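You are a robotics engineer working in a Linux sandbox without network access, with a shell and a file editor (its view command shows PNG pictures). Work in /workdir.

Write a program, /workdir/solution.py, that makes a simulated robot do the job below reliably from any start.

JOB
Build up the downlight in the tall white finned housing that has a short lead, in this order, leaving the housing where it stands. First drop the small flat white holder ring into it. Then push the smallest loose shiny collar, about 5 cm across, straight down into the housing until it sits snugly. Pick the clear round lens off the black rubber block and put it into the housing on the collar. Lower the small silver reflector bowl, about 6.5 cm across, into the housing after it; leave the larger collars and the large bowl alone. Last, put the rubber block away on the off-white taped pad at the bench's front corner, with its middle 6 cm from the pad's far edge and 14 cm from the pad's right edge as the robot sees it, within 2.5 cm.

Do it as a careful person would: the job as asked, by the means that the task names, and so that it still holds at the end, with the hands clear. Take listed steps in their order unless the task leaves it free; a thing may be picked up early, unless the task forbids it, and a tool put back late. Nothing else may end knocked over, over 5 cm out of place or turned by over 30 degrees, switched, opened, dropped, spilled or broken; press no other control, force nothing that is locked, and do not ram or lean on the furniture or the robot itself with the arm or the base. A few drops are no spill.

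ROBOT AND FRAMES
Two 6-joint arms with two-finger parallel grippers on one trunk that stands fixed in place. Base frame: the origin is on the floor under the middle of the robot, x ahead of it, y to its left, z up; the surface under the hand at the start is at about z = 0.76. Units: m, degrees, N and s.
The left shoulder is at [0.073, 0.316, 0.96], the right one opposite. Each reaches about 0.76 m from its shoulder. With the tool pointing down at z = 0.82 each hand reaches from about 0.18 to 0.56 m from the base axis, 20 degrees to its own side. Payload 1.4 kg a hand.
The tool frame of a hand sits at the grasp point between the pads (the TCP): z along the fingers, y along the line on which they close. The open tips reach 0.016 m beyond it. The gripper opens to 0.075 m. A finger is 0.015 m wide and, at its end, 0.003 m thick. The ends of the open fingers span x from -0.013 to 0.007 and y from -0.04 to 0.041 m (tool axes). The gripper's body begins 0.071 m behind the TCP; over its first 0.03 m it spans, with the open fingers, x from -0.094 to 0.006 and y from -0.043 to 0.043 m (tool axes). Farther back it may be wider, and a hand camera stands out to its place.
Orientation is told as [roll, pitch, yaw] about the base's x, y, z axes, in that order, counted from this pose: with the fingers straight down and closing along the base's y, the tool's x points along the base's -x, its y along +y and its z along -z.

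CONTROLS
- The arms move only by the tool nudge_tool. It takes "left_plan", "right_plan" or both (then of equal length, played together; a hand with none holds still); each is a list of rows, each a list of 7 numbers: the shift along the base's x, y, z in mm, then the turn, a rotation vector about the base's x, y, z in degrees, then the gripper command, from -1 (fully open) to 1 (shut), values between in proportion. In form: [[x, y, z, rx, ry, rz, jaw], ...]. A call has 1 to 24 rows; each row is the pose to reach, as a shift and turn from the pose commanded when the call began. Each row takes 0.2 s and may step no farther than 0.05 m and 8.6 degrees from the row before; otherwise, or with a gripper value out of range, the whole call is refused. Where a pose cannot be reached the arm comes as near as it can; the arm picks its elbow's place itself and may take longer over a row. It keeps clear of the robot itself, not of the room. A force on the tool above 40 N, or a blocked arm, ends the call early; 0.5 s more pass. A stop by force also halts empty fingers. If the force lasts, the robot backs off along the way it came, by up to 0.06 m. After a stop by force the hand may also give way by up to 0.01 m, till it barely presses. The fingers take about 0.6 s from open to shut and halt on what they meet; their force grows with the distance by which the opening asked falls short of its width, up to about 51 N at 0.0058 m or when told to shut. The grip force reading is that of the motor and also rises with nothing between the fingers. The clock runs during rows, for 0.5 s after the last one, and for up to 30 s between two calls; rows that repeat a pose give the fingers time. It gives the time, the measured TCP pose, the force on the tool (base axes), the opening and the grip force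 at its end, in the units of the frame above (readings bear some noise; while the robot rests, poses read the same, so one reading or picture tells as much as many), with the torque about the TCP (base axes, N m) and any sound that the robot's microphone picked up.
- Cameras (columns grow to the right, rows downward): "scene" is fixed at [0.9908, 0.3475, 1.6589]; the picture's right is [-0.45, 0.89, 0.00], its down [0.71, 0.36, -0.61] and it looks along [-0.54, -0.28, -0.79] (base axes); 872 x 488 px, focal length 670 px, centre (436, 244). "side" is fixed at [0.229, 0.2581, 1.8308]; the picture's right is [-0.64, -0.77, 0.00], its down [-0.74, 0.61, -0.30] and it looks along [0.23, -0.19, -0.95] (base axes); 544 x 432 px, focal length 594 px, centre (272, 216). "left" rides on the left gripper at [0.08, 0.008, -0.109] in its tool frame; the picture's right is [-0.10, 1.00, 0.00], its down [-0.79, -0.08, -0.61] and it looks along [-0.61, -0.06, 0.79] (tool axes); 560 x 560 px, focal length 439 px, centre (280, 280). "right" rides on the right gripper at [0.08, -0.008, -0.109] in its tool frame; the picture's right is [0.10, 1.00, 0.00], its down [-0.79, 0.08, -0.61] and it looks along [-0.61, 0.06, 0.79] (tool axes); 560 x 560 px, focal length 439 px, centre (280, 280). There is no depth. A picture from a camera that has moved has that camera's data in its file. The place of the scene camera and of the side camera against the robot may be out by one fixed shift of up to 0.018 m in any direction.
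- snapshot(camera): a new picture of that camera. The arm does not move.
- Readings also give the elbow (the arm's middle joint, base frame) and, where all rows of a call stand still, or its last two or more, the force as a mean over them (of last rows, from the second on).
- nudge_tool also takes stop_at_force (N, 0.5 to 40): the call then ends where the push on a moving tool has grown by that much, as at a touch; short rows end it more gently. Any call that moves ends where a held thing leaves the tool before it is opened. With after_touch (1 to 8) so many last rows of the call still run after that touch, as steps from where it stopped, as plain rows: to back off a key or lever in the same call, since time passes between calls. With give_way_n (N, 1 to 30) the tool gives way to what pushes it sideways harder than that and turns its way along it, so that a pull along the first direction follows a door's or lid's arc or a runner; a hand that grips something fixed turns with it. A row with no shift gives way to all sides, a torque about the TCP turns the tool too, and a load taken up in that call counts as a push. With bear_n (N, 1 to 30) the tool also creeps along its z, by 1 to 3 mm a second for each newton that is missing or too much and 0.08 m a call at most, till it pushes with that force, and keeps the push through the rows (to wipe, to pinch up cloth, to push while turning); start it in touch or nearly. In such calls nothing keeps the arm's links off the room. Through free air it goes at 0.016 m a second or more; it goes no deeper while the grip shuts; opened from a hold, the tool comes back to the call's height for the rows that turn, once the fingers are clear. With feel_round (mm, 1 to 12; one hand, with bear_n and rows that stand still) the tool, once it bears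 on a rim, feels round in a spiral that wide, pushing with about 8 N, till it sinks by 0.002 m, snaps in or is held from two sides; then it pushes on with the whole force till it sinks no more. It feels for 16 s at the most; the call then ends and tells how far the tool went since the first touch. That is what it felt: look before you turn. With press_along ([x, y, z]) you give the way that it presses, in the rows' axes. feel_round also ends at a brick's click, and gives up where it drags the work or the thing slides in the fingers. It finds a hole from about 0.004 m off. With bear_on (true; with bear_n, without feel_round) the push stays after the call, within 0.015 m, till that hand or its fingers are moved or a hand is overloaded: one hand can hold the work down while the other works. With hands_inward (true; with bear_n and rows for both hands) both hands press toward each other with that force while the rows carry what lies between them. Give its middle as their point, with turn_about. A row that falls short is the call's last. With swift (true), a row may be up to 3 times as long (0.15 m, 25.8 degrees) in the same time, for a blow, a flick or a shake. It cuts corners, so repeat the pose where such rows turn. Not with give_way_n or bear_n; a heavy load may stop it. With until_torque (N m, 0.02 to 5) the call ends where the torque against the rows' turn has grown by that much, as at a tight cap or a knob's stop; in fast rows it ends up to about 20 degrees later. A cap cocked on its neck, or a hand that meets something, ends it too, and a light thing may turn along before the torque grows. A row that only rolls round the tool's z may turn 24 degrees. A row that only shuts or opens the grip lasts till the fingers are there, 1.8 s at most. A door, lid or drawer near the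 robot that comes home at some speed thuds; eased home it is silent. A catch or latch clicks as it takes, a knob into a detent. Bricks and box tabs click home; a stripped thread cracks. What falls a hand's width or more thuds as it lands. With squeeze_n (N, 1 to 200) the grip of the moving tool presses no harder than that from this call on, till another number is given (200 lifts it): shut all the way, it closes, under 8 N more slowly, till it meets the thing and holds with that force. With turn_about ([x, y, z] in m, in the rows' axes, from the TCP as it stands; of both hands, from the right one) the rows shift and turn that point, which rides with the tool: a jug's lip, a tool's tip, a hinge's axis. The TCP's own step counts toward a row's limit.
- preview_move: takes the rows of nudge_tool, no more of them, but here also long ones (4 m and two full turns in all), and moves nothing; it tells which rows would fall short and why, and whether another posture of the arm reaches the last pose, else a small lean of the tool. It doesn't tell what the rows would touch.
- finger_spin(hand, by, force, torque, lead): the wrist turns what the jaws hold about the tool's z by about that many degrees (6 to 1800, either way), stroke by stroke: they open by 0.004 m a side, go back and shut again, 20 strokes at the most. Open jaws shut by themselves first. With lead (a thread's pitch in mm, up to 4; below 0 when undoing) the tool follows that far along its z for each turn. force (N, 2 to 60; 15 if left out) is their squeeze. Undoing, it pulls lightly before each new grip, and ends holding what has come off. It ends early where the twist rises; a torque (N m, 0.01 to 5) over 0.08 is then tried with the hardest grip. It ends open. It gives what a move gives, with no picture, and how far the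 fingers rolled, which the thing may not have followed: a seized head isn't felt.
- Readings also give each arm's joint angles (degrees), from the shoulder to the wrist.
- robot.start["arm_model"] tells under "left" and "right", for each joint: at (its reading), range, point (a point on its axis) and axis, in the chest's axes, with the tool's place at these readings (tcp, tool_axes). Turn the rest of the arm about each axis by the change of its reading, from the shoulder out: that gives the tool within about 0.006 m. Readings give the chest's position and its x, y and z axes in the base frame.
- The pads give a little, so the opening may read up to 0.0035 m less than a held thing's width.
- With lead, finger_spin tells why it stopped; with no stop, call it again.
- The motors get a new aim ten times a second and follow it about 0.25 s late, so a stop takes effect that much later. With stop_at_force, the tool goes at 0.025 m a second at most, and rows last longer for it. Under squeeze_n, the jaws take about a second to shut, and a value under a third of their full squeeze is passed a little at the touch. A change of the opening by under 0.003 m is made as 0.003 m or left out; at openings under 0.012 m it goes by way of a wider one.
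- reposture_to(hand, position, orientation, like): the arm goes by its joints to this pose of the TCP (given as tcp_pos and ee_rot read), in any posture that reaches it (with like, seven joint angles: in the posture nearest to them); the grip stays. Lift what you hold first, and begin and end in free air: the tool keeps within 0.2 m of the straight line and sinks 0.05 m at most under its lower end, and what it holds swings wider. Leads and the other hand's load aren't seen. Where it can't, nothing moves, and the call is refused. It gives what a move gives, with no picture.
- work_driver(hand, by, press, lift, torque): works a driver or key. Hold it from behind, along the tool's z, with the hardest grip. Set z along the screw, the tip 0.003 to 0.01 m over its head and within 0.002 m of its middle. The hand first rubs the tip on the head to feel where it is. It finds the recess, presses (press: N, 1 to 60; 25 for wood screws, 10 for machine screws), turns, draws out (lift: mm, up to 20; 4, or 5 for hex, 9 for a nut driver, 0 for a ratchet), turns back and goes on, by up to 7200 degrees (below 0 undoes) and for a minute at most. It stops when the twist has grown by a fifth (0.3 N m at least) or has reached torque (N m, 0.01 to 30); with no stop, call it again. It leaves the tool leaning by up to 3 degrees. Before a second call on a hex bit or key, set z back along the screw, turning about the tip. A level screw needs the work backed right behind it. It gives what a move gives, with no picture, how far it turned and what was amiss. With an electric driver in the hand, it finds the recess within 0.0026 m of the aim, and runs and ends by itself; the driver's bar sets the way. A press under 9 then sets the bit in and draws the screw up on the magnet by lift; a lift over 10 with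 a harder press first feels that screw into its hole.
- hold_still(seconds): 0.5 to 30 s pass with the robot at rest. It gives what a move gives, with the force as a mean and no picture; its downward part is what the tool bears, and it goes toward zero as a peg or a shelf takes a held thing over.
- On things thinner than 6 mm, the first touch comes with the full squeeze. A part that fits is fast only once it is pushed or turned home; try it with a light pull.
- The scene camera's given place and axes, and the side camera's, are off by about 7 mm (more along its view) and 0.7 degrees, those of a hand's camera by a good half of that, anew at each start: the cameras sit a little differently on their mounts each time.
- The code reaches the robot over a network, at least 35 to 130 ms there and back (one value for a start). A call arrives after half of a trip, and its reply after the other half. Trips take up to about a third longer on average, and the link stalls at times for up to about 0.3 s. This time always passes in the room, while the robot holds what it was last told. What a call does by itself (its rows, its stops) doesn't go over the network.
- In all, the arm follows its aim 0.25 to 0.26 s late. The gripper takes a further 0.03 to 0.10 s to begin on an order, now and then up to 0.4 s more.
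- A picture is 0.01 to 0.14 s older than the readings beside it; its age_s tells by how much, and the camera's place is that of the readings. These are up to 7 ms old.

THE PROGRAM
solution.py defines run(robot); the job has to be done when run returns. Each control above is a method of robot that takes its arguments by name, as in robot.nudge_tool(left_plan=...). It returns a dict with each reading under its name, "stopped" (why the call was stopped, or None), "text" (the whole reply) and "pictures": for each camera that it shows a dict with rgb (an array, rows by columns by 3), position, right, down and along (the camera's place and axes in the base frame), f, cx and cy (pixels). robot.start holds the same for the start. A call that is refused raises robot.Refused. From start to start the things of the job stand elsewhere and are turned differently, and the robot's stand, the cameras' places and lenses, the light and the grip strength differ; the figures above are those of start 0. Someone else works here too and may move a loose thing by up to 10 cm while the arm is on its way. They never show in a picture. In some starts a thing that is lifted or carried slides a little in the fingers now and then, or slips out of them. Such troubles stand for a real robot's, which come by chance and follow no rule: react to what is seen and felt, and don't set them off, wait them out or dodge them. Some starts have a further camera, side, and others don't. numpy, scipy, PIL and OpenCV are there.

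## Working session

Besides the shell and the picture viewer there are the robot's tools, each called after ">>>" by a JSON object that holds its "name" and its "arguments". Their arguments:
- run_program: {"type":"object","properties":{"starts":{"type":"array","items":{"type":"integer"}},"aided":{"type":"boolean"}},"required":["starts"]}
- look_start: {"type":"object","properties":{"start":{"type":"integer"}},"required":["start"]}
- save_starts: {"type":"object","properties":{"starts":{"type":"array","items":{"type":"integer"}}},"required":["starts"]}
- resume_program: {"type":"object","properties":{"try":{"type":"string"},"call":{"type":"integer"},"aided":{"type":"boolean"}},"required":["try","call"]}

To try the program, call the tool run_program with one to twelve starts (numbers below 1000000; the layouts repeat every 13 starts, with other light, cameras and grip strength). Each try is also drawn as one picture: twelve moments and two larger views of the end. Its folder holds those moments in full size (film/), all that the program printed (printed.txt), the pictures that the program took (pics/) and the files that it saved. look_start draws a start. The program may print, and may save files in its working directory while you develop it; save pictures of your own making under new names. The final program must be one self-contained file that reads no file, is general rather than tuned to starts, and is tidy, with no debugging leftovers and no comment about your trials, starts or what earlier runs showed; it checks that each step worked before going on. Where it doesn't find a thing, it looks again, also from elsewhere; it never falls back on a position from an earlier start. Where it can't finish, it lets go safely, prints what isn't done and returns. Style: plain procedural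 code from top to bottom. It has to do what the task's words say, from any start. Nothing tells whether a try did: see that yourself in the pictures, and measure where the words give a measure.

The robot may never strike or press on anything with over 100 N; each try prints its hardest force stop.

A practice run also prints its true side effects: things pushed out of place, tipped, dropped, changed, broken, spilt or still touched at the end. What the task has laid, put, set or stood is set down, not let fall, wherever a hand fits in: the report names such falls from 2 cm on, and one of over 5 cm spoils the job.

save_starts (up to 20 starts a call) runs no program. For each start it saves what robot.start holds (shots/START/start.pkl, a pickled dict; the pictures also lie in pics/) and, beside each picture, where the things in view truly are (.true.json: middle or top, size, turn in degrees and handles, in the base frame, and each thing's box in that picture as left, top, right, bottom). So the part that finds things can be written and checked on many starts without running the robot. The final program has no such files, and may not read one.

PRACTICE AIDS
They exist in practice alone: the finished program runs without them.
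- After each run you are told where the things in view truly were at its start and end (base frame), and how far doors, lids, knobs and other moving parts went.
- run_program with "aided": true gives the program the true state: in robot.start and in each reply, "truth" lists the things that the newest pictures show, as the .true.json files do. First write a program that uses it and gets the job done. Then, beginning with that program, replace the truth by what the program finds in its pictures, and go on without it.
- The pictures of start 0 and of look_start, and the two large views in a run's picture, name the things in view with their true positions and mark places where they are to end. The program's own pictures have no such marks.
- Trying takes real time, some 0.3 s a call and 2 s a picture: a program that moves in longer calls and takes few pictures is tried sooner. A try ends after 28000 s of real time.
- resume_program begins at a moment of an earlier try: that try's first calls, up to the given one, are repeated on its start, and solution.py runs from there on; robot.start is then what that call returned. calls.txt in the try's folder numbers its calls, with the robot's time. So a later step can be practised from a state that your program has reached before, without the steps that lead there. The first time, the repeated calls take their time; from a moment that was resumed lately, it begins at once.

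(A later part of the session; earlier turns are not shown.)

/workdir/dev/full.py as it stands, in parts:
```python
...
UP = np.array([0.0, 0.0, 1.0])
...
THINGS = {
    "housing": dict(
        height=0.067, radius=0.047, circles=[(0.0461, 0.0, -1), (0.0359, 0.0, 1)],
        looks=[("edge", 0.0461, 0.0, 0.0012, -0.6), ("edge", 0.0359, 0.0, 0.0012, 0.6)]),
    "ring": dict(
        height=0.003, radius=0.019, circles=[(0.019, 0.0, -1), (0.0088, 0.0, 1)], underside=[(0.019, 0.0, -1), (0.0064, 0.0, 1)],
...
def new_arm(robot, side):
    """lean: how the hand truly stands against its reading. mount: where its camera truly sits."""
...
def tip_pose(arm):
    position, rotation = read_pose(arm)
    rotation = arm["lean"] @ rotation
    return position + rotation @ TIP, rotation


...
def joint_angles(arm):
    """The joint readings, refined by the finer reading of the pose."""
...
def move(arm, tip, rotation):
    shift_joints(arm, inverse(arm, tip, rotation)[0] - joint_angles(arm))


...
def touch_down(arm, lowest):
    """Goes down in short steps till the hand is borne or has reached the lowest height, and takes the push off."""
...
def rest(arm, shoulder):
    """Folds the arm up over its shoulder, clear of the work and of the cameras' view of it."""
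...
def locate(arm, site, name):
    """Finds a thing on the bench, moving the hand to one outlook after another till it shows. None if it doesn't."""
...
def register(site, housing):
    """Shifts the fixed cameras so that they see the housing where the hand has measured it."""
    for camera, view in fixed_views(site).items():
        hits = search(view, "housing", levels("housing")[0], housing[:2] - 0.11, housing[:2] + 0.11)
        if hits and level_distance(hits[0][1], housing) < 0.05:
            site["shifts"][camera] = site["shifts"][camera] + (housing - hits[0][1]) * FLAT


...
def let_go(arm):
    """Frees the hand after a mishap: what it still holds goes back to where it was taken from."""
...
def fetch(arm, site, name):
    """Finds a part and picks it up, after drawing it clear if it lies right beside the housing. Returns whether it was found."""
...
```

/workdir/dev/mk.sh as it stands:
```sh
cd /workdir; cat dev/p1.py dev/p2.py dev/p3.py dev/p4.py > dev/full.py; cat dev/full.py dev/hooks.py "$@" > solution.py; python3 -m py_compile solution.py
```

```bash
cd /workdir; for s in 304 317; do echo == $s; awk '/## 0 23/{c=1} /## -65 23/{exit} c' runs/114_start$s/dbg.txt | grep -v "<travel\|rise\|look_at\|^> \|TRUE" | sed 's/^ *//; s/  */ /g; s/\[ /[/g; s/ H \[[0-9 -]*\] t0//' | cut -c1-135; done | head -120
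```

```text
== 304
## 0 23 ok off fw 0.3 up 4.0 tilt 1 gap 36.9
[5] confirm ring [516. 435.7 766.7] d [-1.5 -0.3 3.7] tilt [-0.2 0.1] q 0.98 err [-1. -1.3 3.7]
. 43 gap>52.0 tip [477.1 422.8 906.6] F [2.1 0.8 1.2] gap 53.9/0 rin-H [-81 306] bot 760 t0
. 44 travel<hover_over tip [495.9 429.3 889. ] F [8.1 2.1 1.6] gap 53.9/0 rin-H [-81 306] bot 760 t0
[6] confirm ring [518.7 442.6 766.6] d [2.4 6.3 -0.2] tilt [-0.6 -0.4] q 0.99 err [1.7 5.6 3.6]
. 48 move<take tip [517.4 443. 774.7] F [6.4 1.8 -0.8] gap 53.9/0 rin-H [-81 306] bot 760 t0
. 49 trim<settle tip [517.3 443.5 775.3] F [7.9 3.6 -1.9] gap 53.9/0 rin-H [-81 306] bot 760 t0
. 50 trim<settle tip [518. 443.2 777.2] F [-0.7 -0.4 -0.8] gap 53.9/0 rin-H [-81 306] bot 760 t0
[7] confirm ring [517.9 443.5 767.4] d [-0.4 0.4 0.8] tilt [0.1 -0. ] q 0.99 err [0.9 6.5 4.4]
. 52 move<take tip [519.7 443.7 765.5] F [0.8 0.7 1.6] gap 53.9/0 rin-H [-81 306] bot 760 t0
. 53 trim<settle tip [516.7 442.2 762.8] F [-2. -0.9 1.8] gap 53.9/0 rin-H [-81 306] bot 760 t0
. 54 gap>0.0 tip [516.8 443. 762.6] F [-4.1 -2. 2.4] gap 36.6/15 rin-H [-81 306] bot 760 t1
STOPPED reposture_to stopped (left hand): the held thing left the tool; the commanded pose is now the measured one 
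. 55 move<take tip [515.8 443.1 778.6] F [8.6 3.4 -1.7] gap 25.1/0 rin-H [-80 306] bot 760 t0
< raised take RuntimeError('stopped (left hand): the held thing left the tool; the commanded pose is now the measured one')
. 59 gap>75.0 tip [517.1 442.8 881.3] F [3.4 0.9 1. ] gap 75.0/0 rin-H [-80 306] bot 760 t0
## -90 23 stopped (left hand): the held 
[8] confirm ring [515.8 437.8 766.3] d [-1.7 0.3 3.3] tilt [0.1 0.3] q 0.97 err [-2.2 0.8 3.3]
. 65 gap>52.0 tip [478.8 423.1 909.3] F [-3.1 -0.6 -1.3] gap 51.2/0 rin-H [-80 306] bot 760 t0
. 66 travel<hover_over tip [495.8 429.9 888.9] F [0.1 -0.8 -1.4] gap 51.2/0 rin-H [-80 306] bot 760 t0
[9] confirm ring [519. 444.6 767.4] d [2.5 6.9 1. ] tilt [0.1 -0.4] q 0.99 err [1. 7.6 4.4]
. 70 move<take tip [517.2 446.6 777.7] F [-9.9 -6.1 1.4] gap 51.2/0 rin-H [-80 306] bot 760 t0
[10] confirm ring [518.2 445.2 766.8] d [-0.5 0.8 -0.6] tilt [0.1 -0. ] q 1.00 err [0.2 8.2 3.8]
. 72 move<take tip [518.8 444.5 763.4] F [-4.5 -2. 2.6] gap 51.2/0 rin-H [-80 306] bot 760 t0
. 73 gap>0.0 tip [519. 443.1 763.7] F [-3. -1.1 2.9] gap 36.3/14 rin-H [-78 304] bot 760 t2
STOPPED reposture_to stopped (left hand): the held thing left the tool; the commanded pose is now the measured one 
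. 74 move<take tip [518. 442.2 773.5] F [-0.5 -0.4 0.6] gap 26.0/0 rin-H [-77 299] bot 760 t0
< raised take RuntimeError('stopped (left hand): the held thing left the tool; the commanded pose is now the measured one')
. 78 gap>75.0 tip [517.7 442. 881.1] F [5. 2. 1.8] gap 75.0/0 rin-H [-77 299] bot 760 t0
## -90 35 stopped (left hand): the held 
[11] confirm ring [517.8 430. 765.5] d [-1.2 0. 2.5] tilt [-0.1 0.5] q 0.99 err [-3.2 0. 2.5]
. 84 gap>52.0 tip [481.7 418.3 908.2] F [-0.3 0.3 0.7] gap 51.2/0 rin-H [-77 299] bot 760 t0
. 85 travel<hover_over tip [500. 424.2 890.7] F [4.8 1.5 0.4] gap 51.2/0 rin-H [-77 299] bot 760 t0
[12] confirm ring [521.7 435.6 766.9] d [2.6 5.2 1. ] tilt [0. 0.] q 0.99 err [0.7 5.6 3.9]
. 89 move<take tip [520.7 438.1 777.4] F [0.1 -1.3 -0.7] gap 51.2/0 rin-H [-77 299] bot 760 t0
[13] confirm ring [520.9 438.5 767.3] d [-0.8 2.9 0.4] tilt [-0. 0.] q 0.99 err [-0.1 8.5 4.3]
. 91 move<take tip [521.2 436.3 763.9] F [-4.8 -1.9 3.8] gap 51.2/0 rin-H [-77 299] bot 760 t0
. 92 gap>0.0 tip [522.1 436.2 764. ] F [2.4 1.6 1.9] gap 36.9/15 rin-H [-76 300] bot 760 t0
. 93 move<take tip [522.4 436. 782.7] F [-0.2 0.2 -3.1] gap 36.9/15 rin-H [-76 300] bot 777 t0
[14] see_load ring [521.7 438.5 786.4] d [0.4 0.1 0.4] tilt [0.8 0.2] q 0.95 err [-0.3 7.5 6.4]
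. 96 trim<touch_down tip [522.2 436.9 781.8] F [-10. -6.8 0.2] gap 36.9/15 rin-H [-75 300] bot 778 t0
. 97 trim<touch_down tip [522.5 436.6 779.6] F [-4.8 -2.9 1.6] gap 36.9/14 rin-H [-76 300] bot 776 t0
. 98 trim<touch_down tip [522.3 436.2 776.5] F [-1.7 -0.8 0.9] gap 36.9/15 rin-H [-76 300] bot 772 t0
. 99 trim<touch_down tip [522.8 436.9 774. ] F [-1.5 -0.4 0.4] gap 36.9/14 rin-H [-75 300] bot 770 t0
. 100 trim<touch_down tip [524.4 437.3 772.7] F [-0.2 0.1 2.7] gap 36.9/15 rin-H [-74 301] bot 769 t1
. 101 trim<touch_down tip [522.9 436.6 769.4] F [-1.7 0. 1.1] gap 36.9/14 rin-H [-75 300] bot 765 t0
. 102 trim<touch_down tip [523.6 437.8 767.5] F [-0.8 -1.9 2.8] gap 36.9/15 rin-H [-75 301] bot 764 t0
. 103 trim<touch_down tip [523.6 437.2 765.8] F [-2. -1.6 1.9] gap 36.9/14 rin-H [-75 300] bot 762 t0
. 104 trim<touch_down tip [524.1 437.7 763.9] F [-8.3 -5.2 1.8] gap 36.9/14 rin-H [-74 301] bot 760 t0
< tip [524.1 437.7 763.9] gap 36.900000000000006 F [-8.3 -5.2 1.8] None
release ring top [523.4 440.1 767.6] off [-0.7 2.5 3.7]
. 105 gap>52.0 tip [524.3 438.2 764.6] F [0.5 0.8 -0.8] gap 51.8/0 rin-H [-74 301] bot 760 t0
. 107 gap>75.0 tip [526.6 438.3 882. ] F [4.4 2. 0.2] gap 75.0/0 rin-H [-74 301] bot 760 t0
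## -90 41 ok off fw -2.6 up 3.7 tilt 1 gap 36.9
[15] confirm ring [520.8 431.1 765.6] d [-1.2 -0.4 2.6] tilt [-0.1 0.3] q 0.99 err [-3.2 -0.9 2.6]
. 113 gap>52.0 tip [483.9 418.3 906.2] F [3.2 1.2 1. ] gap 51.2/0 rin-H [-74 301] bot 760 t0
. 114 travel<hover_over tip [501.7 423.8 887.8] F [-0.5 -1.7 -1.1] gap 51.2/0 rin-H [-74 301] bot 760 t0
[16] confirm ring [524. 437.9 767.2] d [2.2 6.5 1.4] tilt [-0. 0.3] q 1.00 err [-0. 5.9 4.2]
. 118 move<take tip [525.4 438.7 779.1] F [-0.2 -1. 0.2] gap 51.2/0 rin-H [-74 301] bot 760 t0
[17] confirm ring [524. 438.6 767. ] d [-0.2 0.6 -0.2] tilt [-0.1 0. ] q 0.99 err [0. 6.6 4. ]
. 120 move<take tip [524.1 438.7 762.6] F [0.4 -1.9 2.6] gap 51.2/0 rin-H [-74 301] bot 760 t0
. 121 gap>0.0 tip [525. 439.4 762.7] F [-2.5 -2. 2.6] gap 36.6/15 rin-H [-73 302] bot 760 t0
. 122 move<take tip [521.9 437.6 778.6] F [3.9 1.4 -3. ] gap 36.6/15 rin-H [-77 301] bot 774 t1
[18] see_load ring [522.4 437.9 783.9] d [1.2 1.1 0.9] tilt [-0. 1.3] q 1.00 err [0.4 5.9 5.9]
. 125 trim<touch_down tip [523.5 437.8 779.1] F [-7.2 -3.1 1. ] gap 36.6/14 rin-H [-75 302] bot 776 t1
. 126 trim<touch_down tip [524.5 438.3 775.4] F [-7.9 -3.4 0.5] gap 36.6/15 rin-H [-74 302] bot 772 t1
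. 127 trim<touch_down tip [524.9 438.8 772.9] F [-2.3 -0.9 1. ] gap 36.6/14 rin-H [-73 302] bot 770 t1
. 128 trim<touch_down tip [525.9 438.8 771. ] F [-0.8 -0.2 2.3] gap 36.6/15 rin-H [-72 303] bot 768 t1
. 129 trim<touch_down tip [526.2 439.4 770. ] F [-0.8 -0.8 0.5] gap 36.6/14 rin-H [-72 303] bot 767 t1
. 130 trim<touch_down tip [525.4 439. 767.3] F [-2.7 -1.2 1.6] gap 36.6/15 rin-H [-73 302] bot 764 t1
. 131 trim<touch_down tip [525.3 438.8 764.7] F [-2.3 -0.4 2.6] gap 36.6/14 rin-H [-73 302] bot 762 t1
< tip [525.3 438.8 764.7] gap 36.6 F [-2.3 -0.4 2.6] None
release ring top [526.8 437.6 768.7] off [1.5 -1.2 4. ]
. 132 gap>52.0 tip [527.3 439.8 765.1] F [-0.1 -0.7 0.8] gap 51.8/0 rin-H [-73 303] bot 760 t0
. 134 gap>75.0 tip [529.7 439.6 883.9] F [0. 0.2 -0.5] gap 74.7/0 rin-H [-73 303] bot 760 t0
== 317
## 0 23 ok off fw 0.3 up 3.8 tilt 1 gap 36.8
[5] confirm ring [517.1 433.2 766.2] d [-1.9 0.2 3.2] tilt [-0.1 -0.1] q 1.00 err [-0.9 -0.8 3.2]
. 42 gap>52.0 tip [472.5 419.1 909.7] F [-1.6 0.2 0. ] gap 53.8/0 rin-H [-80 303] bot 760 t0
. 43 travel<hover_over tip [493.6 425.2 889.1] F [4.7 2.1 1.7] gap 53.8/0 rin-H [-80 303] bot 760 t0
[6] confirm ring [519.8 440.5 766. ] d [2.9 7.1 -0.2] tilt [-0.4 -0.2] q 0.98 err [1.8 6.5 3. ]
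. 47 move<take tip [518.9 439.7 777.1] F [-6.9 -3.3 1.2] gap 53.8/0 rin-H [-80 303] bot 760 t0
[7] confirm ring [519.3 441.8 765.8] d [-0.3 1. -0.2] tilt [0.1 -0.1] q 0.99 err [1.3 7.8 2.8]
. 49 move<take tip [520.3 442.7 763.1] F [0.3 -1. 1.9] gap 53.8/0 rin-H [-80 303] bot 760 t0
. 50 gap>0.0 tip [520.3 442.2 762.4] F [2.1 1.3 1.6] gap 36.6/14 rin-H [-78 304] bot 760 t0
STOPPED reposture_to stopped (left hand): the held thing left the tool; the commanded pose is now the measured one 
. 51 move<take tip [518.2 440.9 777.3] F [-5.1 -2. 0.7] gap 25.0/0 rin-H [-77 304] bot 760 t0
< raised take RuntimeError('stopped (left hand): the held thing left the tool; the commanded pose is now the measured one')
. 55 gap>75.0 tip [519.1 441.3 879.5] F [4.2 1.4 1.6] gap 75.0/0 rin-H [-77 304] bot 760 t0
## -90 23 stopped (left hand): the held 
[8] confirm ring [519.1 434.7 767.5] d [-2.9 0.2 4.5] tilt [-0.1 0. ] q 0.97 err [-1.9 -0.3 4.5]
. 61 gap>52.0 tip [475.2 420.8 910.3] F [1.7 1. -0.6] gap 51.2/0 rin-H [-77 304] bot 760 t0
. 62 travel<hover_over tip [496.4 428. 890.8] F [3.8 1. -0.4] gap 51.2/0 rin-H [-77 304] bot 760 t0
[9] confirm ring [521.9 443.3 766.5] d [2.8 8.5 -1.1] tilt [0.1 -0.2] q 0.99 err [0.9 8.3 3.5]
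. 66 move<take tip [519.8 445.9 776.1] F [-7.2 -4.5 -0.4] gap 51.2/0 rin-H [-77 304] bot 760 t0
[10] confirm ring [521.3 443.6 766.4] d [-0.4 0.4 -0. ] tilt [0.1 -0. ] q 1.00 err [0.3 8.6 3.4]
. 68 move<take tip [522.9 444.9 763.5] F [2.6 4.5 3.3] gap 51.2/0 rin-H [-77 304] bot 760 t0
. 69 trim<settle tip [522.8 444.5 763.8] F [5.7 3.5 1.2] gap 51.2/0 rin-H [-77 304] bot 760 t0
. 70 trim<settle tip [522.4 444.1 763.7] F [5.5 5.3 2.1] gap 51.0/0 rin-H [-77 304] bot 760 t0
. 71 gap>0.0 tip [521.1 439. 763.8] F [-3.9 -1.2 1.6] gap 36.5/14 rin-H [-76 302] bot 760 t1
. 72 move<take tip [518.4 438.6 779.9] F [0.4 0. -3.8] gap 36.5/14 rin-H [-79 302] bot 774 t2
[11] see_load ring [518. 442.8 784.6] d [-0.7 -0.2 2. ] tilt [1.5 1.7] q 0.87 err [-1. 9.8 7.6]
. 75 trim<touch_down tip [520.3 438.6 778. ] F [1.3 0.6 0.9] gap 36.5/15 rin-H [-78 302] bot 773 t1
. 76 trim<touch_down tip [520. 438.8 776.9] F [-4.1 -3.1 1. ] gap 36.5/14 rin-H [-78 302] bot 772 t1
. 77 trim<touch_down tip [520.2 438.7 776.4] F [-4.3 -1.8 2.4] gap 36.5/14 rin-H [-78 302] bot 772 t1
. 78 trim<touch_down tip [520.8 438.7 773.6] F [-2.3 -1.4 -0.8] gap 36.5/14 rin-H [-77 302] bot 769 t1
. 79 trim<touch_down tip [520.4 438.9 770.2] F [-0.6 -0.8 0.4] gap 36.5/14 rin-H [-78 302] bot 766 t2
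. 80 trim<touch_down tip [521.7 439. 768.7] F [-2.1 -1.1 2. ] gap 36.5/14 rin-H [-77 302] bot 764 t1
. 81 trim<touch_down tip [521. 438.9 766. ] F [-5.3 -2. 0.2] gap 36.5/14 rin-H [-77 302] bot 762 t2
. 82 trim<touch_down tip [521.9 439.4 764.1] F [-3.6 -1.6 0.9] gap 36.5/14 rin-H [-76 302] bot 760 t1
< tip [521.9 439.4 764.1] gap 36.5 F [-3.6 -1.6 0.9] None
release ring top [521.8 442.1 768.1] off [-0. 2.7 4. ]
. 83 gap>52.0 tip [521.6 440. 764.2] F [0.3 0.4 -0.5] gap 51.5/0 rin-H [-76 302] bot 760 t0
. 85 gap>75.0 tip [523.2 439.8 883.4] F [-4.1 -1.8 -0.8] gap 74.6/0 rin-H [-76 302] bot 760 t0
## -90 35 ok off fw -2.6 up 4.0 tilt 2 gap 36.5
[12] confirm ring [518.7 432. 766. ] d [-1.8 -1. 3. ] tilt [-0.1 0.4] q 0.98 err [-3.3 -1. 3. ]
. 91 gap>52.0 tip [475.6 419.3 908.3] F [-4.4 -0.5 -1.6] gap 53.4/0 rin-H [-76 302] bot 760 t0
. 92 travel<hover_over tip [496.8 425.5 889.2] F [3.4 1.5 0.5] gap 53.4/0 rin-H [-76 302] bot 760 t0
[13] confirm ring [521.9 441.1 766.8] d [2.2 8.7 0.4] tilt [0.1 -0.1] q 0.99 err [-0.1 8.1 3.8]
```

```bash
cd /workdir; cat dev/t61.py | head -40; for r in $(seq 85 113); do n=$(ls -d runs/$(printf %03d $r)_start* 2>/dev/null | wc -l); echo "$r n=$n $(cat runs/$(printf %03d $r)_start*/printed.txt 2>/dev/null | grep 'held thing left' | grep -o '^[a-z]*:' | sort | uniq -c | tr '\n' ' ' | sed 's/  */ /g') | starts with slip: $(grep -l 'held thing left' runs/$(printf %03d $r)_start*/printed.txt 2>/dev/null | wc -l)"; done
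```

```text
import re,glob,numpy as np
num=lambda s:np.array([float(x) for x in re.findall(r'-?\d+\.?\d*',s)])
rows=[]
for d in sorted(glob.glob('/workdir/runs/*_start*/dbg.txt')):
    run=d.split('/')[-2]; L=open(d).read().split('\n')
    if int(run[:3])<30: continue
    st=[]
    for i,l in enumerate(L):
        m=re.search(r'\. (\d+) (\S+) tip \[([^]]*)\].*H \[([^]]*)\] t\S+ rin-H \[([^]]*)\] bot (\d+) t(\d+)',l)
        if m: st.append((i,m[2],num(m[3]),num(m[4]),num(m[5]),int(m[6]),int(m[7])))
    lg=[i for i,l in enumerate(L) if l.startswith('> let_go')]
    for i in lg:
        if not any(('ring' in x or 'left the tool' in x) and 'raised' in x or 'left the tool' in x for x in L[max(0,i-6):i]): continue
        before=[s for s in st if s[0]<i and s[0]>i-25]; after=[s for s in st if i<s[0]<i+12]
        held=[s for s in before if s[5]>765]
        if not before or not after or not held: continue
        h=held[-1]; a=after[-1]; b=before[-1]
        rows.append((run,b[1],int(b[2][2]-760),np.hypot(*(b[2][:2]-b[3][:2])),np.hypot(*(a[4]+a[3][:2]-b[2][:2])),np.hypot(*a[4]),a[5],a[6]))
for r in rows: print('%s %-22s h%3d fromH %3.0f went %3.0f nowH %3.0f bot %d t%d'%r)
85 n=3  | starts with slip: 0
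86 n=4  | starts with slip: 0
87 n=3  | starts with slip: 0
88 n=5  | starts with slip: 0
89 n=12  1 block:  | starts with slip: 1
90 n=2  1 ring:  | starts with slip: 1
91 n=1  | starts with slip: 0
92 n=1  | starts with slip: 0
93 n=1  | starts with slip: 0
94 n=1  | starts with slip: 0
95 n=6  1 ring:  | starts with slip: 1
96 n=6  | starts with slip: 0
97 n=5  2 collar: 5 stopped:  | starts with slip: 5
98 n=5  | starts with slip: 0
99 n=8  | starts with slip: 0
100 n=10  | starts with slip: 0
101 n=12  1 ring:  | starts with slip: 1
102 n=6  | starts with slip: 1
103 n=12  1 block: 1 lens: 3 ring:  | starts with slip: 4
104 n=9  4 ring:  | starts with slip: 3
105 n=2  2 ring:  | starts with slip: 1
106 n=1  | starts with slip: 0
107 n=8  | starts with slip: 0
108 n=12  4 ring:  | starts with slip: 4
109 n=5  | starts with slip: 3
110 n=6  | starts with slip: 4
111 n=5  | starts with slip: 1
112 n=12  2 ring:  | starts with slip: 2
113 n=12  8 ring:  | starts with slip: 4
```

```bash
cd /workdir; cat > dev/x57.py <<'E'

# how far are the fingertips over the bench when they close on the ring?
def _run(robot):
    global set_gap
    left, right = new_arm(robot, "left"), new_arm(robot, "right"); arm=left; P=builtins.print
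    left["inward"], right["inward"] = -1, 1
    site = dict(robot=robot, left=left, right=right, places={}, aside=np.zeros(3),loose=["housing", "ring", "reflector", "lens", "collar"],
                hands={name: ["left"] for name in THINGS},shifts={camera: np.zeros(3) for camera in ("scene", "side") if camera in robot.start["pictures"]})
    if tip_pose(right)[0][1] > -0.25: rest(right, joint_angles(right)[0])
    register(site,locate(left, site, "housing")['top']); _R['part']='ring'
    sg=set_gap; S=[]
    def set_gap(arm,gap,**k):
        if 'squeeze_n' in k and mode:
            z=tip_pose(arm)[0][2]; touch_down(arm,z-0.012); S.append('extra %.1f'%((z-tip_pose(arm)[0][2])*1e3))
        sg(arm,gap,**k)
    for mode in (0,1,0,1,0,1):
        S.clear()
        try:
            if not fetch(arm,site,'ring'): P('not found'); break
            rot=tip_pose(left)[1]; off=rot@left['load']['offset']
            S.append('fw %.1f up %.1f'%(off@np.cross(rot[:,1],UP)*1e3,off[2]*1e3))
            tip=tip_pose(arm)[0]
            move(arm,tip+[0,-0.04,0.01],rot); move(arm,tip+[0,0,0.0],rot); S.append('ok')
        except (RuntimeError,robot.Refused) as t: S.append(str(t)[:28])
        let_go(arm); P('B' if mode else 'A',*S); print('  ##',mode,*S)
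def print(*a):
    builtins.print(*a,file=_DBG,flush=True)
E
sh dev/mk.sh dev/x57.py
```

```text
(no output)
```

>>> {"name": "run_program", "arguments": {"starts": [295,300,1057,1063,1067,304], "aided": true}}

```text
start 295: the program ran to its end; ended at 167 s after 174 calls; force stops 0; side effects: none; picture: runs/115_start295/film.png
truly, at the start (base frame, m): holder ring middle [0.62, 0.364, 0.762], turned 21.0 degrees; downlight housing middle [0.62, 0.203, 0.794], turned -34.0 degrees; reflector collar middle [0.41, 0.09, 0.774], turned -90.0 degrees; first housing mouth top [0.62, 0.203, 0.775], turned -26.0 degrees; lens middle [0.39, 0.19, 0.785], turned -90.0 degrees; reflector middle [0.43, 0.29, 0.776], turned -90.0 degrees; rubber block middle [0.39, 0.19, 0.772], turned -90.0 degrees; taped work pad top [0.384, -0.132, 0.762], turned -90.0 degrees; right driver bit middle [0.375, -0.255, 0.917], turned to -0.0 degrees (shut 0.0, open 360.0); right torque collar middle [0.375, -0.255, 0.971], turned to 60.0 degrees (shut 0.0, open 200.0); tape roll middle [0.499, -0.318, 0.786], turned -90.0 degrees; LED test bulb middle [0.417, -0.451, 0.69], turned 0.0 degrees; right start lever middle [0.388, -0.276, 1.057], turned to -0.0 degrees (shut 0.0, open 4.0); rail light plug middle [0.554, -0.461, 0.701], turned 180.0 degrees; electric screwdriver middle [0.376, -0.255, 1.085], turned -60.0 degrees; tissue paper middle [0.314, -0.165, 0.762], its own corners [[0.274, -0.146, 0.762], [0.295, -0.205, 0.762], [0.353, -0.183, 0.762], [0.332, -0.125, 0.762]], 100% lying open
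truly, at the end (base frame, m): holder ring middle [0.63, 0.375, 0.762], turned 16.0 degrees; downlight housing middle [0.62, 0.203, 0.794], turned -34.0 degrees; reflector collar middle [0.41, 0.09, 0.774], turned -90.0 degrees; first housing mouth top [0.62, 0.203, 0.775], turned -26.0 degrees; lens middle [0.39, 0.19, 0.785], turned -90.0 degrees; reflector middle [0.43, 0.29, 0.776], turned -90.0 degrees; rubber block middle [0.39, 0.19, 0.772], turned -90.0 degrees; taped work pad top [0.384, -0.132, 0.762], turned -90.0 degrees; right driver bit middle [0.375, -0.255, 0.917], turned to -0.0 degrees (shut 0.0, open 360.0); right torque collar middle [0.375, -0.255, 0.971], turned to 60.0 degrees (shut 0.0, open 200.0); tape roll middle [0.499, -0.318, 0.786], turned -90.0 degrees; LED test bulb middle [0.417, -0.451, 0.69], turned 0.0 degrees; right start lever middle [0.388, -0.276, 1.057], turned to -0.0 degrees (shut 0.0, open 4.0); downlight lead middle [0.59, 0.163, 0.764]; rail light plug middle [0.554, -0.461, 0.701], turned 180.0 degrees; electric screwdriver middle [0.376, -0.255, 1.085], turned -60.0 degrees
truly, parts that move: right driver bit turns from 0 (shut) to 360 (open) degrees: -0 at the start, -0 to -0 on the way, -0 at the end; right torque collar turns from 0 (shut) to 200 (open) degrees: 60 at the start, 60 to 60 on the way, 60 at the end; right start lever turns from 0 (shut) to 4 (open) degrees: -0 at the start, -0 to -0 on the way, -0 at the end
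A the fingers missed the ring
B extra 0.4 fw -0.8 up 3.3 ok
A fw 3.5 up 4.0 ok
B extra -0.8 fw 0.4 up 4.0 ok
A fw 2.7 up 4.0 ok
B extra -1.1 fw -0.2 up 3.8 ok

start 300: the program ran to its end; ended at 171 s after 180 calls; force stops 0; side effects: none; picture: runs/115_start300/film.png
truly, at the start (base frame, m): holder ring middle [0.569, 0.35, 0.762], turned 107.0 degrees; downlight housing middle [0.547, 0.088, 0.794], turned -76.0 degrees; reflector collar middle [0.36, 0.04, 0.774], turned -90.0 degrees; first housing mouth top [0.547, 0.088, 0.775], turned -68.0 degrees; lens middle [0.34, 0.14, 0.785], turned -90.0 degrees; reflector middle [0.38, 0.24, 0.776], turned -90.0 degrees; rubber block middle [0.34, 0.14, 0.772], turned -90.0 degrees; taped work pad top [0.334, -0.182, 0.762], turned -90.0 degrees; right torque collar middle [0.325, -0.305, 0.971], turned to 60.0 degrees (shut 0.0, open 200.0); electric screwdriver middle [0.326, -0.305, 1.085], turned -60.0 degrees; right driver bit middle [0.324, -0.305, 0.917], turned to -0.0 degrees (shut 0.0, open 360.0); right start lever middle [0.338, -0.326, 1.057], turned to -0.0 degrees (shut 0.0, open 4.0); tissue paper middle [0.264, -0.215, 0.762], its own corners [[0.224, -0.196, 0.762], [0.245, -0.255, 0.762], [0.303, -0.233, 0.762], [0.282, -0.175, 0.762]], 100% lying open; tissue paper middle [0.31, 0.356, 0.762], its own corners [[0.301, 0.353, 0.764], [0.306, 0.347, 0.76], [0.319, 0.358, 0.76], [0.313, 0.365, 0.76]], 100% lying open; small downlight housing middle [0.491, -0.169, 0.783], turned -90.0 degrees; lead connector middle [0.46, 0.086, 0.763], turned -106.0 degrees
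truly, at the end (base frame, m): holder ring middle [0.473, 0.342, 0.762], turned 103.0 degrees; downlight housing middle [0.547, 0.088, 0.794], turned -76.0 degrees; reflector collar middle [0.36, 0.04, 0.774], turned -90.0 degrees; first housing mouth top [0.547, 0.088, 0.775], turned -68.0 degrees; lens middle [0.34, 0.14, 0.785], turned -90.0 degrees; reflector middle [0.38, 0.24, 0.776], turned -90.0 degrees; rubber block middle [0.34, 0.14, 0.772], turned -90.0 degrees; taped work pad top [0.334, -0.182, 0.762], turned -90.0 degrees; electric screwdriver middle [0.326, -0.305, 1.085], turned -60.0 degrees; tissue paper middle [0.31, 0.356, 0.762], its own corners [[0.301, 0.353, 0.764], [0.306, 0.347, 0.76], [0.319, 0.358, 0.76], [0.313, 0.365, 0.76]], 100% lying open; right start lever middle [0.338, -0.326, 1.057], turned to -0.0 degrees (shut 0.0, open 4.0); right torque collar middle [0.325, -0.305, 0.971], turned to 60.0 degrees (shut 0.0, open 200.0); right driver bit middle [0.324, -0.305, 0.917], turned to -0.0 degrees (shut 0.0, open 360.0); large reflector collar middle [0.512, 0.583, 0.78], turned -28.0 degrees; lead connector middle [0.46, 0.086, 0.763], turned -106.0 degrees; downlight lead middle [0.498, 0.078, 0.764]
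truly, parts that move: right torque collar turns from 0 (shut) to 200 (open) degrees: 60 at the start, 60 to 60 on the way, 60 at the end; right driver bit turns from 0 (shut) to 360 (open) degrees: -0 at the start, -0 to -0 on the way, -0 at the end; right start lever turns from 0 (shut) to 4 (open) degrees: -0 at the start, -0 to -0 on the way, -0 at the end
A the ring is not to be seen u
B extra -0.8 fw 2.6 up 4.0 ok
A fw 0.8 up 4.0 ok
B extra -0.4 the ring sits badly in the f
A fw 1.7 up 4.0 ok
B extra -0.3 fw 0.9 up 3.5 ok

start 1057: the program ran to its end; ended at 144 s after 141 calls; force stops 0; side effects: none; picture: runs/115_start1057/film.png
truly, at the start (base frame, m): holder ring middle [0.552, 0.354, 0.762], turned -3.0 degrees; downlight housing middle [0.626, 0.158, 0.794], turned -125.0 degrees; reflector collar middle [0.41, 0.04, 0.774], turned -90.0 degrees; first housing mouth top [0.626, 0.158, 0.775], turned -117.0 degrees; reflector middle [0.43, 0.24, 0.776], turned -90.0 degrees; rubber block middle [0.39, 0.14, 0.772], turned -90.0 degrees; taped work pad top [0.384, -0.182, 0.762], turned -90.0 degrees; right driver bit middle [0.375, -0.305, 0.917], turned to -0.0 degrees (shut 0.0, open 360.0); right torque collar middle [0.375, -0.305, 0.971], turned to 60.0 degrees (shut 0.0, open 200.0); tape roll middle [0.499, -0.368, 0.786], turned -90.0 degrees; right start lever middle [0.388, -0.326, 1.057], turned to -0.0 degrees (shut 0.0, open 4.0); LED test bulb middle [0.417, -0.501, 0.69], turned 0.0 degrees; electric screwdriver middle [0.376, -0.305, 1.085], turned -60.0 degrees; tissue paper middle [0.314, -0.215, 0.762], its own corners [[0.274, -0.196, 0.762], [0.295, -0.255, 0.762], [0.353, -0.233, 0.762], [0.332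, -0.175, 0.762]], 100% lying open; rail light plug middle [0.554, -0.511, 0.701], turned 180.0 degrees; small downlight housing middle [0.541, -0.169, 0.783], turned -90.0 degrees
truly, at the end (base frame, m): holder ring middle [0.557, 0.345, 0.762], turned -19.0 degrees; downlight housing middle [0.626, 0.158, 0.794], turned -125.0 degrees; reflector collar middle [0.41, 0.04, 0.774], turned -90.0 degrees; first housing mouth top [0.626, 0.158, 0.775], turned -117.0 degrees; reflector middle [0.43, 0.24, 0.776], turned -90.0 degrees; rubber block middle [0.39, 0.14, 0.772], turned -90.0 degrees; taped work pad top [0.384, -0.182, 0.762], turned -90.0 degrees; right driver bit middle [0.375, -0.305, 0.917], turned to -0.0 degrees (shut 0.0, open 360.0); right torque collar middle [0.375, -0.305, 0.971], turned to 60.0 degrees (shut 0.0, open 200.0); lead connector middle [0.568, 0.223, 0.763], turned -155.0 degrees; tape roll middle [0.499, -0.368, 0.786], turned -90.0 degrees; right start lever middle [0.388, -0.326, 1.057], turned to -0.0 degrees (shut 0.0, open 4.0); LED test bulb middle [0.417, -0.501, 0.69], turned 0.0 degrees; tissue paper middle [0.314, -0.215, 0.762], its own corners [[0.274, -0.196, 0.762], [0.295, -0.255, 0.762], [0.353, -0.233, 0.762], [0.332, -0.175, 0.762]], 100% lying open; electric screwdriver middle [0.376, -0.305, 1.085], turned -60.0 degrees; rail light plug middle [0.554, -0.511, 0.701], turned 180.0 degrees
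truly, parts that move: right driver bit turns from 0 (shut) to 360 (open) degrees: -0 at the start, -0 to -0 on the way, -0 at the end; right torque collar turns from 0 (shut) to 200 (open) degrees: 60 at the start, 60 to 60 on the way, 60 at the end; right start lever turns from 0 (shut) to 4 (open) degrees: -0 at the start, -0 to -0 on the way, -0 at the end
A fw 0.8 up 4.0 ok
B extra -0.4 stopped (left hand): the hel
A stopped (left hand): the hel
B extra -0.2 stopped (left hand): the hel
A fw -0.1 up 3.7 ok
B extra -0.4 fw 0.3 up 4.0 stopped (left hand): the hel

start 1063: the program ran to its end; ended at 166 s after 176 calls; force stops 0; side effects: none; picture: runs/115_start1063/film.png
truly, at the start (base frame, m): holder ring middle [0.58, 0.275, 0.762], turned 167.0 degrees; downlight housing middle [0.516, 0.05, 0.794], turned 4.0 degrees; reflector collar middle [0.41, -0.01, 0.774], turned -90.0 degrees; first housing mouth top [0.516, 0.05, 0.775], turned 12.0 degrees; lens middle [0.39, 0.09, 0.785], turned -90.0 degrees; reflector middle [0.43, 0.19, 0.776], turned -90.0 degrees; rubber block middle [0.39, 0.09, 0.772], turned -90.0 degrees; taped work pad top [0.384, -0.232, 0.762], turned -90.0 degrees; right torque collar middle [0.375, -0.355, 0.971], turned to 60.0 degrees (shut 0.0, open 200.0); electric screwdriver middle [0.376, -0.355, 1.085], turned -60.0 degrees; right driver bit middle [0.374, -0.355, 0.917], turned to -0.0 degrees (shut 0.0, open 360.0); tissue paper middle [0.314, -0.265, 0.762], its own corners [[0.274, -0.246, 0.762], [0.295, -0.305, 0.762], [0.353, -0.283, 0.762], [0.332, -0.225, 0.762]], 100% lying open; right start lever middle [0.388, -0.376, 1.057], turned to -0.0 degrees (shut 0.0, open 4.0); tissue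 paper middle [0.36, 0.306, 0.762], its own corners [[0.351, 0.303, 0.764], [0.356, 0.297, 0.76], [0.369, 0.308, 0.76], [0.363, 0.315, 0.76]], 100% lying open; large reflector collar middle [0.418, 0.652, 0.78], turned -22.0 degrees; lead connector middle [0.502, -0.036, 0.763], turned -27.0 degrees
truly, at the end (base frame, m): holder ring middle [0.555, 0.277, 0.762], turned 169.0 degrees; downlight housing middle [0.516, 0.05, 0.794], turned 4.0 degrees; reflector collar middle [0.41, -0.01, 0.774], turned -90.0 degrees; first housing mouth top [0.516, 0.05, 0.775], turned 12.0 degrees; lens middle [0.39, 0.09, 0.785], turned -90.0 degrees; reflector middle [0.43, 0.19, 0.776], turned -90.0 degrees; rubber block middle [0.39, 0.09, 0.772], turned -90.0 degrees; taped work pad top [0.384, -0.232, 0.762], turned -90.0 degrees; tissue paper middle [0.36, 0.306, 0.762], its own corners [[0.351, 0.303, 0.764], [0.356, 0.297, 0.76], [0.369, 0.308, 0.76], [0.363, 0.315, 0.76]], 100% lying open; electric screwdriver middle [0.376, -0.355, 1.085], turned -60.0 degrees; right start lever middle [0.388, -0.376, 1.057], turned to -0.0 degrees (shut 0.0, open 4.0); right torque collar middle [0.375, -0.355, 0.971], turned to 60.0 degrees (shut 0.0, open 200.0); large reflector collar middle [0.562, 0.533, 0.78], turned -28.0 degrees; right driver bit middle [0.374, -0.355, 0.917], turned to -0.0 degrees (shut 0.0, open 360.0); downlight lead middle [0.516, 0.0, 0.764]; lead connector middle [0.502, -0.036, 0.763], turned -27.0 degrees
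truly, parts that move: right torque collar turns from 0 (shut) to 200 (open) degrees: 60 at the start, 60 to 60 on the way, 60 at the end; right driver bit turns from 0 (shut) to 360 (open) degrees: -0 at the start, -0 to -0 on the way, -0 at the end; right start lever turns from 0 (shut) to 4 (open) degrees: -0 at the start, -0 to -0 on the way, -0 at the end
A fw 0.4 up 3.7 ok
B extra -0.7 fw 0.9 up 4.0 ok
A fw 0.8 up 4.0 ok
B extra -0.3 fw 1.0 up 4.0 ok
A fw 1.9 up 4.0 ok
B extra -0.0 fw -0.0 up 4.0 ok

start 1067: the program ran to its end; ended at 169 s after 170 calls; force stops 0; side effects: none; picture: runs/115_start1067/film.png
truly, at the start (base frame, m): holder ring middle [0.569, 0.35, 0.762], turned 107.0 degrees; downlight housing middle [0.547, 0.088, 0.794], turned -76.0 degrees; reflector collar middle [0.36, 0.04, 0.774], turned -90.0 degrees; first housing mouth top [0.547, 0.088, 0.775], turned -68.0 degrees; lens middle [0.34, 0.14, 0.785], turned -90.0 degrees; reflector middle [0.38, 0.24, 0.776], turned -90.0 degrees; rubber block middle [0.34, 0.14, 0.772], turned -90.0 degrees; taped work pad top [0.334, -0.182, 0.762], turned -90.0 degrees; right torque collar middle [0.325, -0.305, 0.971], turned to 60.0 degrees (shut 0.0, open 200.0); electric screwdriver middle [0.326, -0.305, 1.085], turned -60.0 degrees; right driver bit middle [0.324, -0.305, 0.917], turned to -0.0 degrees (shut 0.0, open 360.0); right start lever middle [0.338, -0.326, 1.057], turned to -0.0 degrees (shut 0.0, open 4.0); tissue paper middle [0.264, -0.215, 0.762], its own corners [[0.224, -0.196, 0.762], [0.245, -0.255, 0.762], [0.303, -0.233, 0.762], [0.282, -0.175, 0.762]], 100% lying open; tissue paper middle [0.31, 0.356, 0.762], its own corners [[0.301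, 0.353, 0.764], [0.306, 0.347, 0.76], [0.319, 0.358, 0.76], [0.313, 0.365, 0.76]], 100% lying open; small downlight housing middle [0.491, -0.169, 0.783], turned -90.0 degrees; large reflector collar middle [0.368, 0.702, 0.78], turned -22.0 degrees
truly, at the end (base frame, m): holder ring middle [0.571, 0.37, 0.762], turned 106.0 degrees; downlight housing middle [0.547, 0.088, 0.794], turned -76.0 degrees; reflector collar middle [0.36, 0.04, 0.774], turned -90.0 degrees; first housing mouth top [0.547, 0.088, 0.775], turned -68.0 degrees; lens middle [0.34, 0.14, 0.785], turned -90.0 degrees; reflector middle [0.38, 0.24, 0.776], turned -90.0 degrees; rubber block middle [0.34, 0.14, 0.772], turned -90.0 degrees; taped work pad top [0.334, -0.182, 0.762], turned -90.0 degrees; electric screwdriver middle [0.326, -0.305, 1.085], turned -60.0 degrees; right start lever middle [0.338, -0.326, 1.057], turned to -0.0 degrees (shut 0.0, open 4.0); right torque collar middle [0.325, -0.305, 0.971], turned to 60.0 degrees (shut 0.0, open 200.0); right driver bit middle [0.324, -0.305, 0.917], turned to -0.0 degrees (shut 0.0, open 360.0); large reflector collar middle [0.512, 0.583, 0.78], turned -28.0 degrees; tissue paper middle [0.31, 0.356, 0.762], its own corners [[0.301, 0.353, 0.764], [0.306, 0.347, 0.76], [0.319, 0.358, 0.76], [0.313, 0.365, 0.76]], 100% lying open; large reflector collar middle [0.538, 0.672, 0.78], turned -42.0 degrees; downlight lead middle [0.498, 0.078, 0.764]
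truly, parts that move: right torque collar turns from 0 (shut) to 200 (open) degrees: 60 at the start, 60 to 60 on the way, 60 at the end; right driver bit turns from 0 (shut) to 360 (open) degrees: -0 at the start, -0 to -0 on the way, -0 at the end; right start lever turns from 0 (shut) to 4 (open) degrees: -0 at the start, -0 to -0 on the way, -0 at the end
A fw 1.0 up 4.0 ok
B the ring is not to be seen u
A fw -1.7 up 3.4 ok
B extra -0.9 fw 0.3 up 2.4 stopped (left hand): the hel
A fw 6.2 up 4.0 ok
B extra -0.3 fw 0.7 up 4.0 ok

start 304: the program ran to its end; ended at 171 s after 183 calls; force stops 0; side effects: none; picture: runs/115_start304/film.png
truly, at the start (base frame, m): holder ring middle [0.516, 0.435, 0.762], turned -82.0 degrees; downlight housing middle [0.598, 0.131, 0.794], turned -64.0 degrees; reflector collar middle [0.41, 0.09, 0.774], turned -90.0 degrees; first housing mouth top [0.598, 0.131, 0.775], turned -56.0 degrees; lens middle [0.39, 0.19, 0.785], turned -90.0 degrees; reflector middle [0.43, 0.29, 0.776], turned -90.0 degrees; rubber block middle [0.39, 0.19, 0.772], turned -90.0 degrees; taped work pad top [0.384, -0.132, 0.762], turned -90.0 degrees; right torque collar middle [0.375, -0.255, 0.971], turned to 60.0 degrees (shut 0.0, open 200.0); electric screwdriver middle [0.376, -0.255, 1.085], turned -60.0 degrees; right driver bit middle [0.374, -0.255, 0.917], turned to -0.0 degrees (shut 0.0, open 360.0); right start lever middle [0.388, -0.276, 1.057], turned to -0.0 degrees (shut 0.0, open 4.0); tissue paper middle [0.314, -0.165, 0.762], its own corners [[0.274, -0.146, 0.762], [0.295, -0.205, 0.762], [0.353, -0.183, 0.762], [0.332, -0.125, 0.762]], 100% lying open; tissue paper middle [0.36, 0.406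, 0.762], its own corners [[0.351, 0.403, 0.764], [0.356, 0.397, 0.76], [0.369, 0.408, 0.76], [0.363, 0.415, 0.76]], 100% lying open; small downlight housing middle [0.541, -0.119, 0.783], turned -90.0 degrees; lead connector middle [0.513, 0.111, 0.763], turned -94.0 degrees
truly, at the end (base frame, m): holder ring middle [0.512, 0.444, 0.762], turned -80.0 degrees; downlight housing middle [0.598, 0.131, 0.794], turned -64.0 degrees; reflector collar middle [0.41, 0.09, 0.774], turned -90.0 degrees; first housing mouth top [0.598, 0.131, 0.775], turned -56.0 degrees; lens middle [0.39, 0.19, 0.785], turned -90.0 degrees; reflector middle [0.43, 0.29, 0.776], turned -90.0 degrees; rubber block middle [0.39, 0.19, 0.772], turned -90.0 degrees; taped work pad top [0.384, -0.132, 0.762], turned -90.0 degrees; tissue paper middle [0.36, 0.406, 0.762], its own corners [[0.351, 0.403, 0.764], [0.356, 0.397, 0.76], [0.369, 0.408, 0.76], [0.363, 0.415, 0.76]], 100% lying open; electric screwdriver middle [0.376, -0.255, 1.085], turned -60.0 degrees; large reflector collar middle [0.562, 0.633, 0.78], turned -28.0 degrees; right start lever middle [0.388, -0.276, 1.057], turned to -0.0 degrees (shut 0.0, open 4.0); right torque collar middle [0.375, -0.255, 0.971], turned to 60.0 degrees (shut 0.0, open 200.0); right driver bit middle [0.374, -0.255, 0.917], turned to -0.0 degrees (shut 0.0, open 360.0); large reflector collar middle [0.588, 0.722, 0.78], turned -42.0 degrees; large reflector collar middle [0.418, 0.752, 0.78], turned -22.0 degrees
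truly, parts that move: right torque collar turns from 0 (shut) to 200 (open) degrees: 60 at the start, 60 to 60 on the way, 60 at the end; right driver bit turns from 0 (shut) to 360 (open) degrees: -0 at the start, -0 to -0 on the way, -0 at the end; right start lever turns from 0 (shut) to 4 (open) degrees: -0 at the start, -0 to -0 on the way, -0 at the end
A fw 0.5 up 3.6 ok
B extra -0.5 fw 0.0 up 3.6 ok
A fw 3.9 up 4.0 ok
B extra -0.3 fw 1.3 up 3.3 ok
A fw 2.0 up 4.0 ok
B extra -0.5 fw 1.4 up 3.7 ok
```

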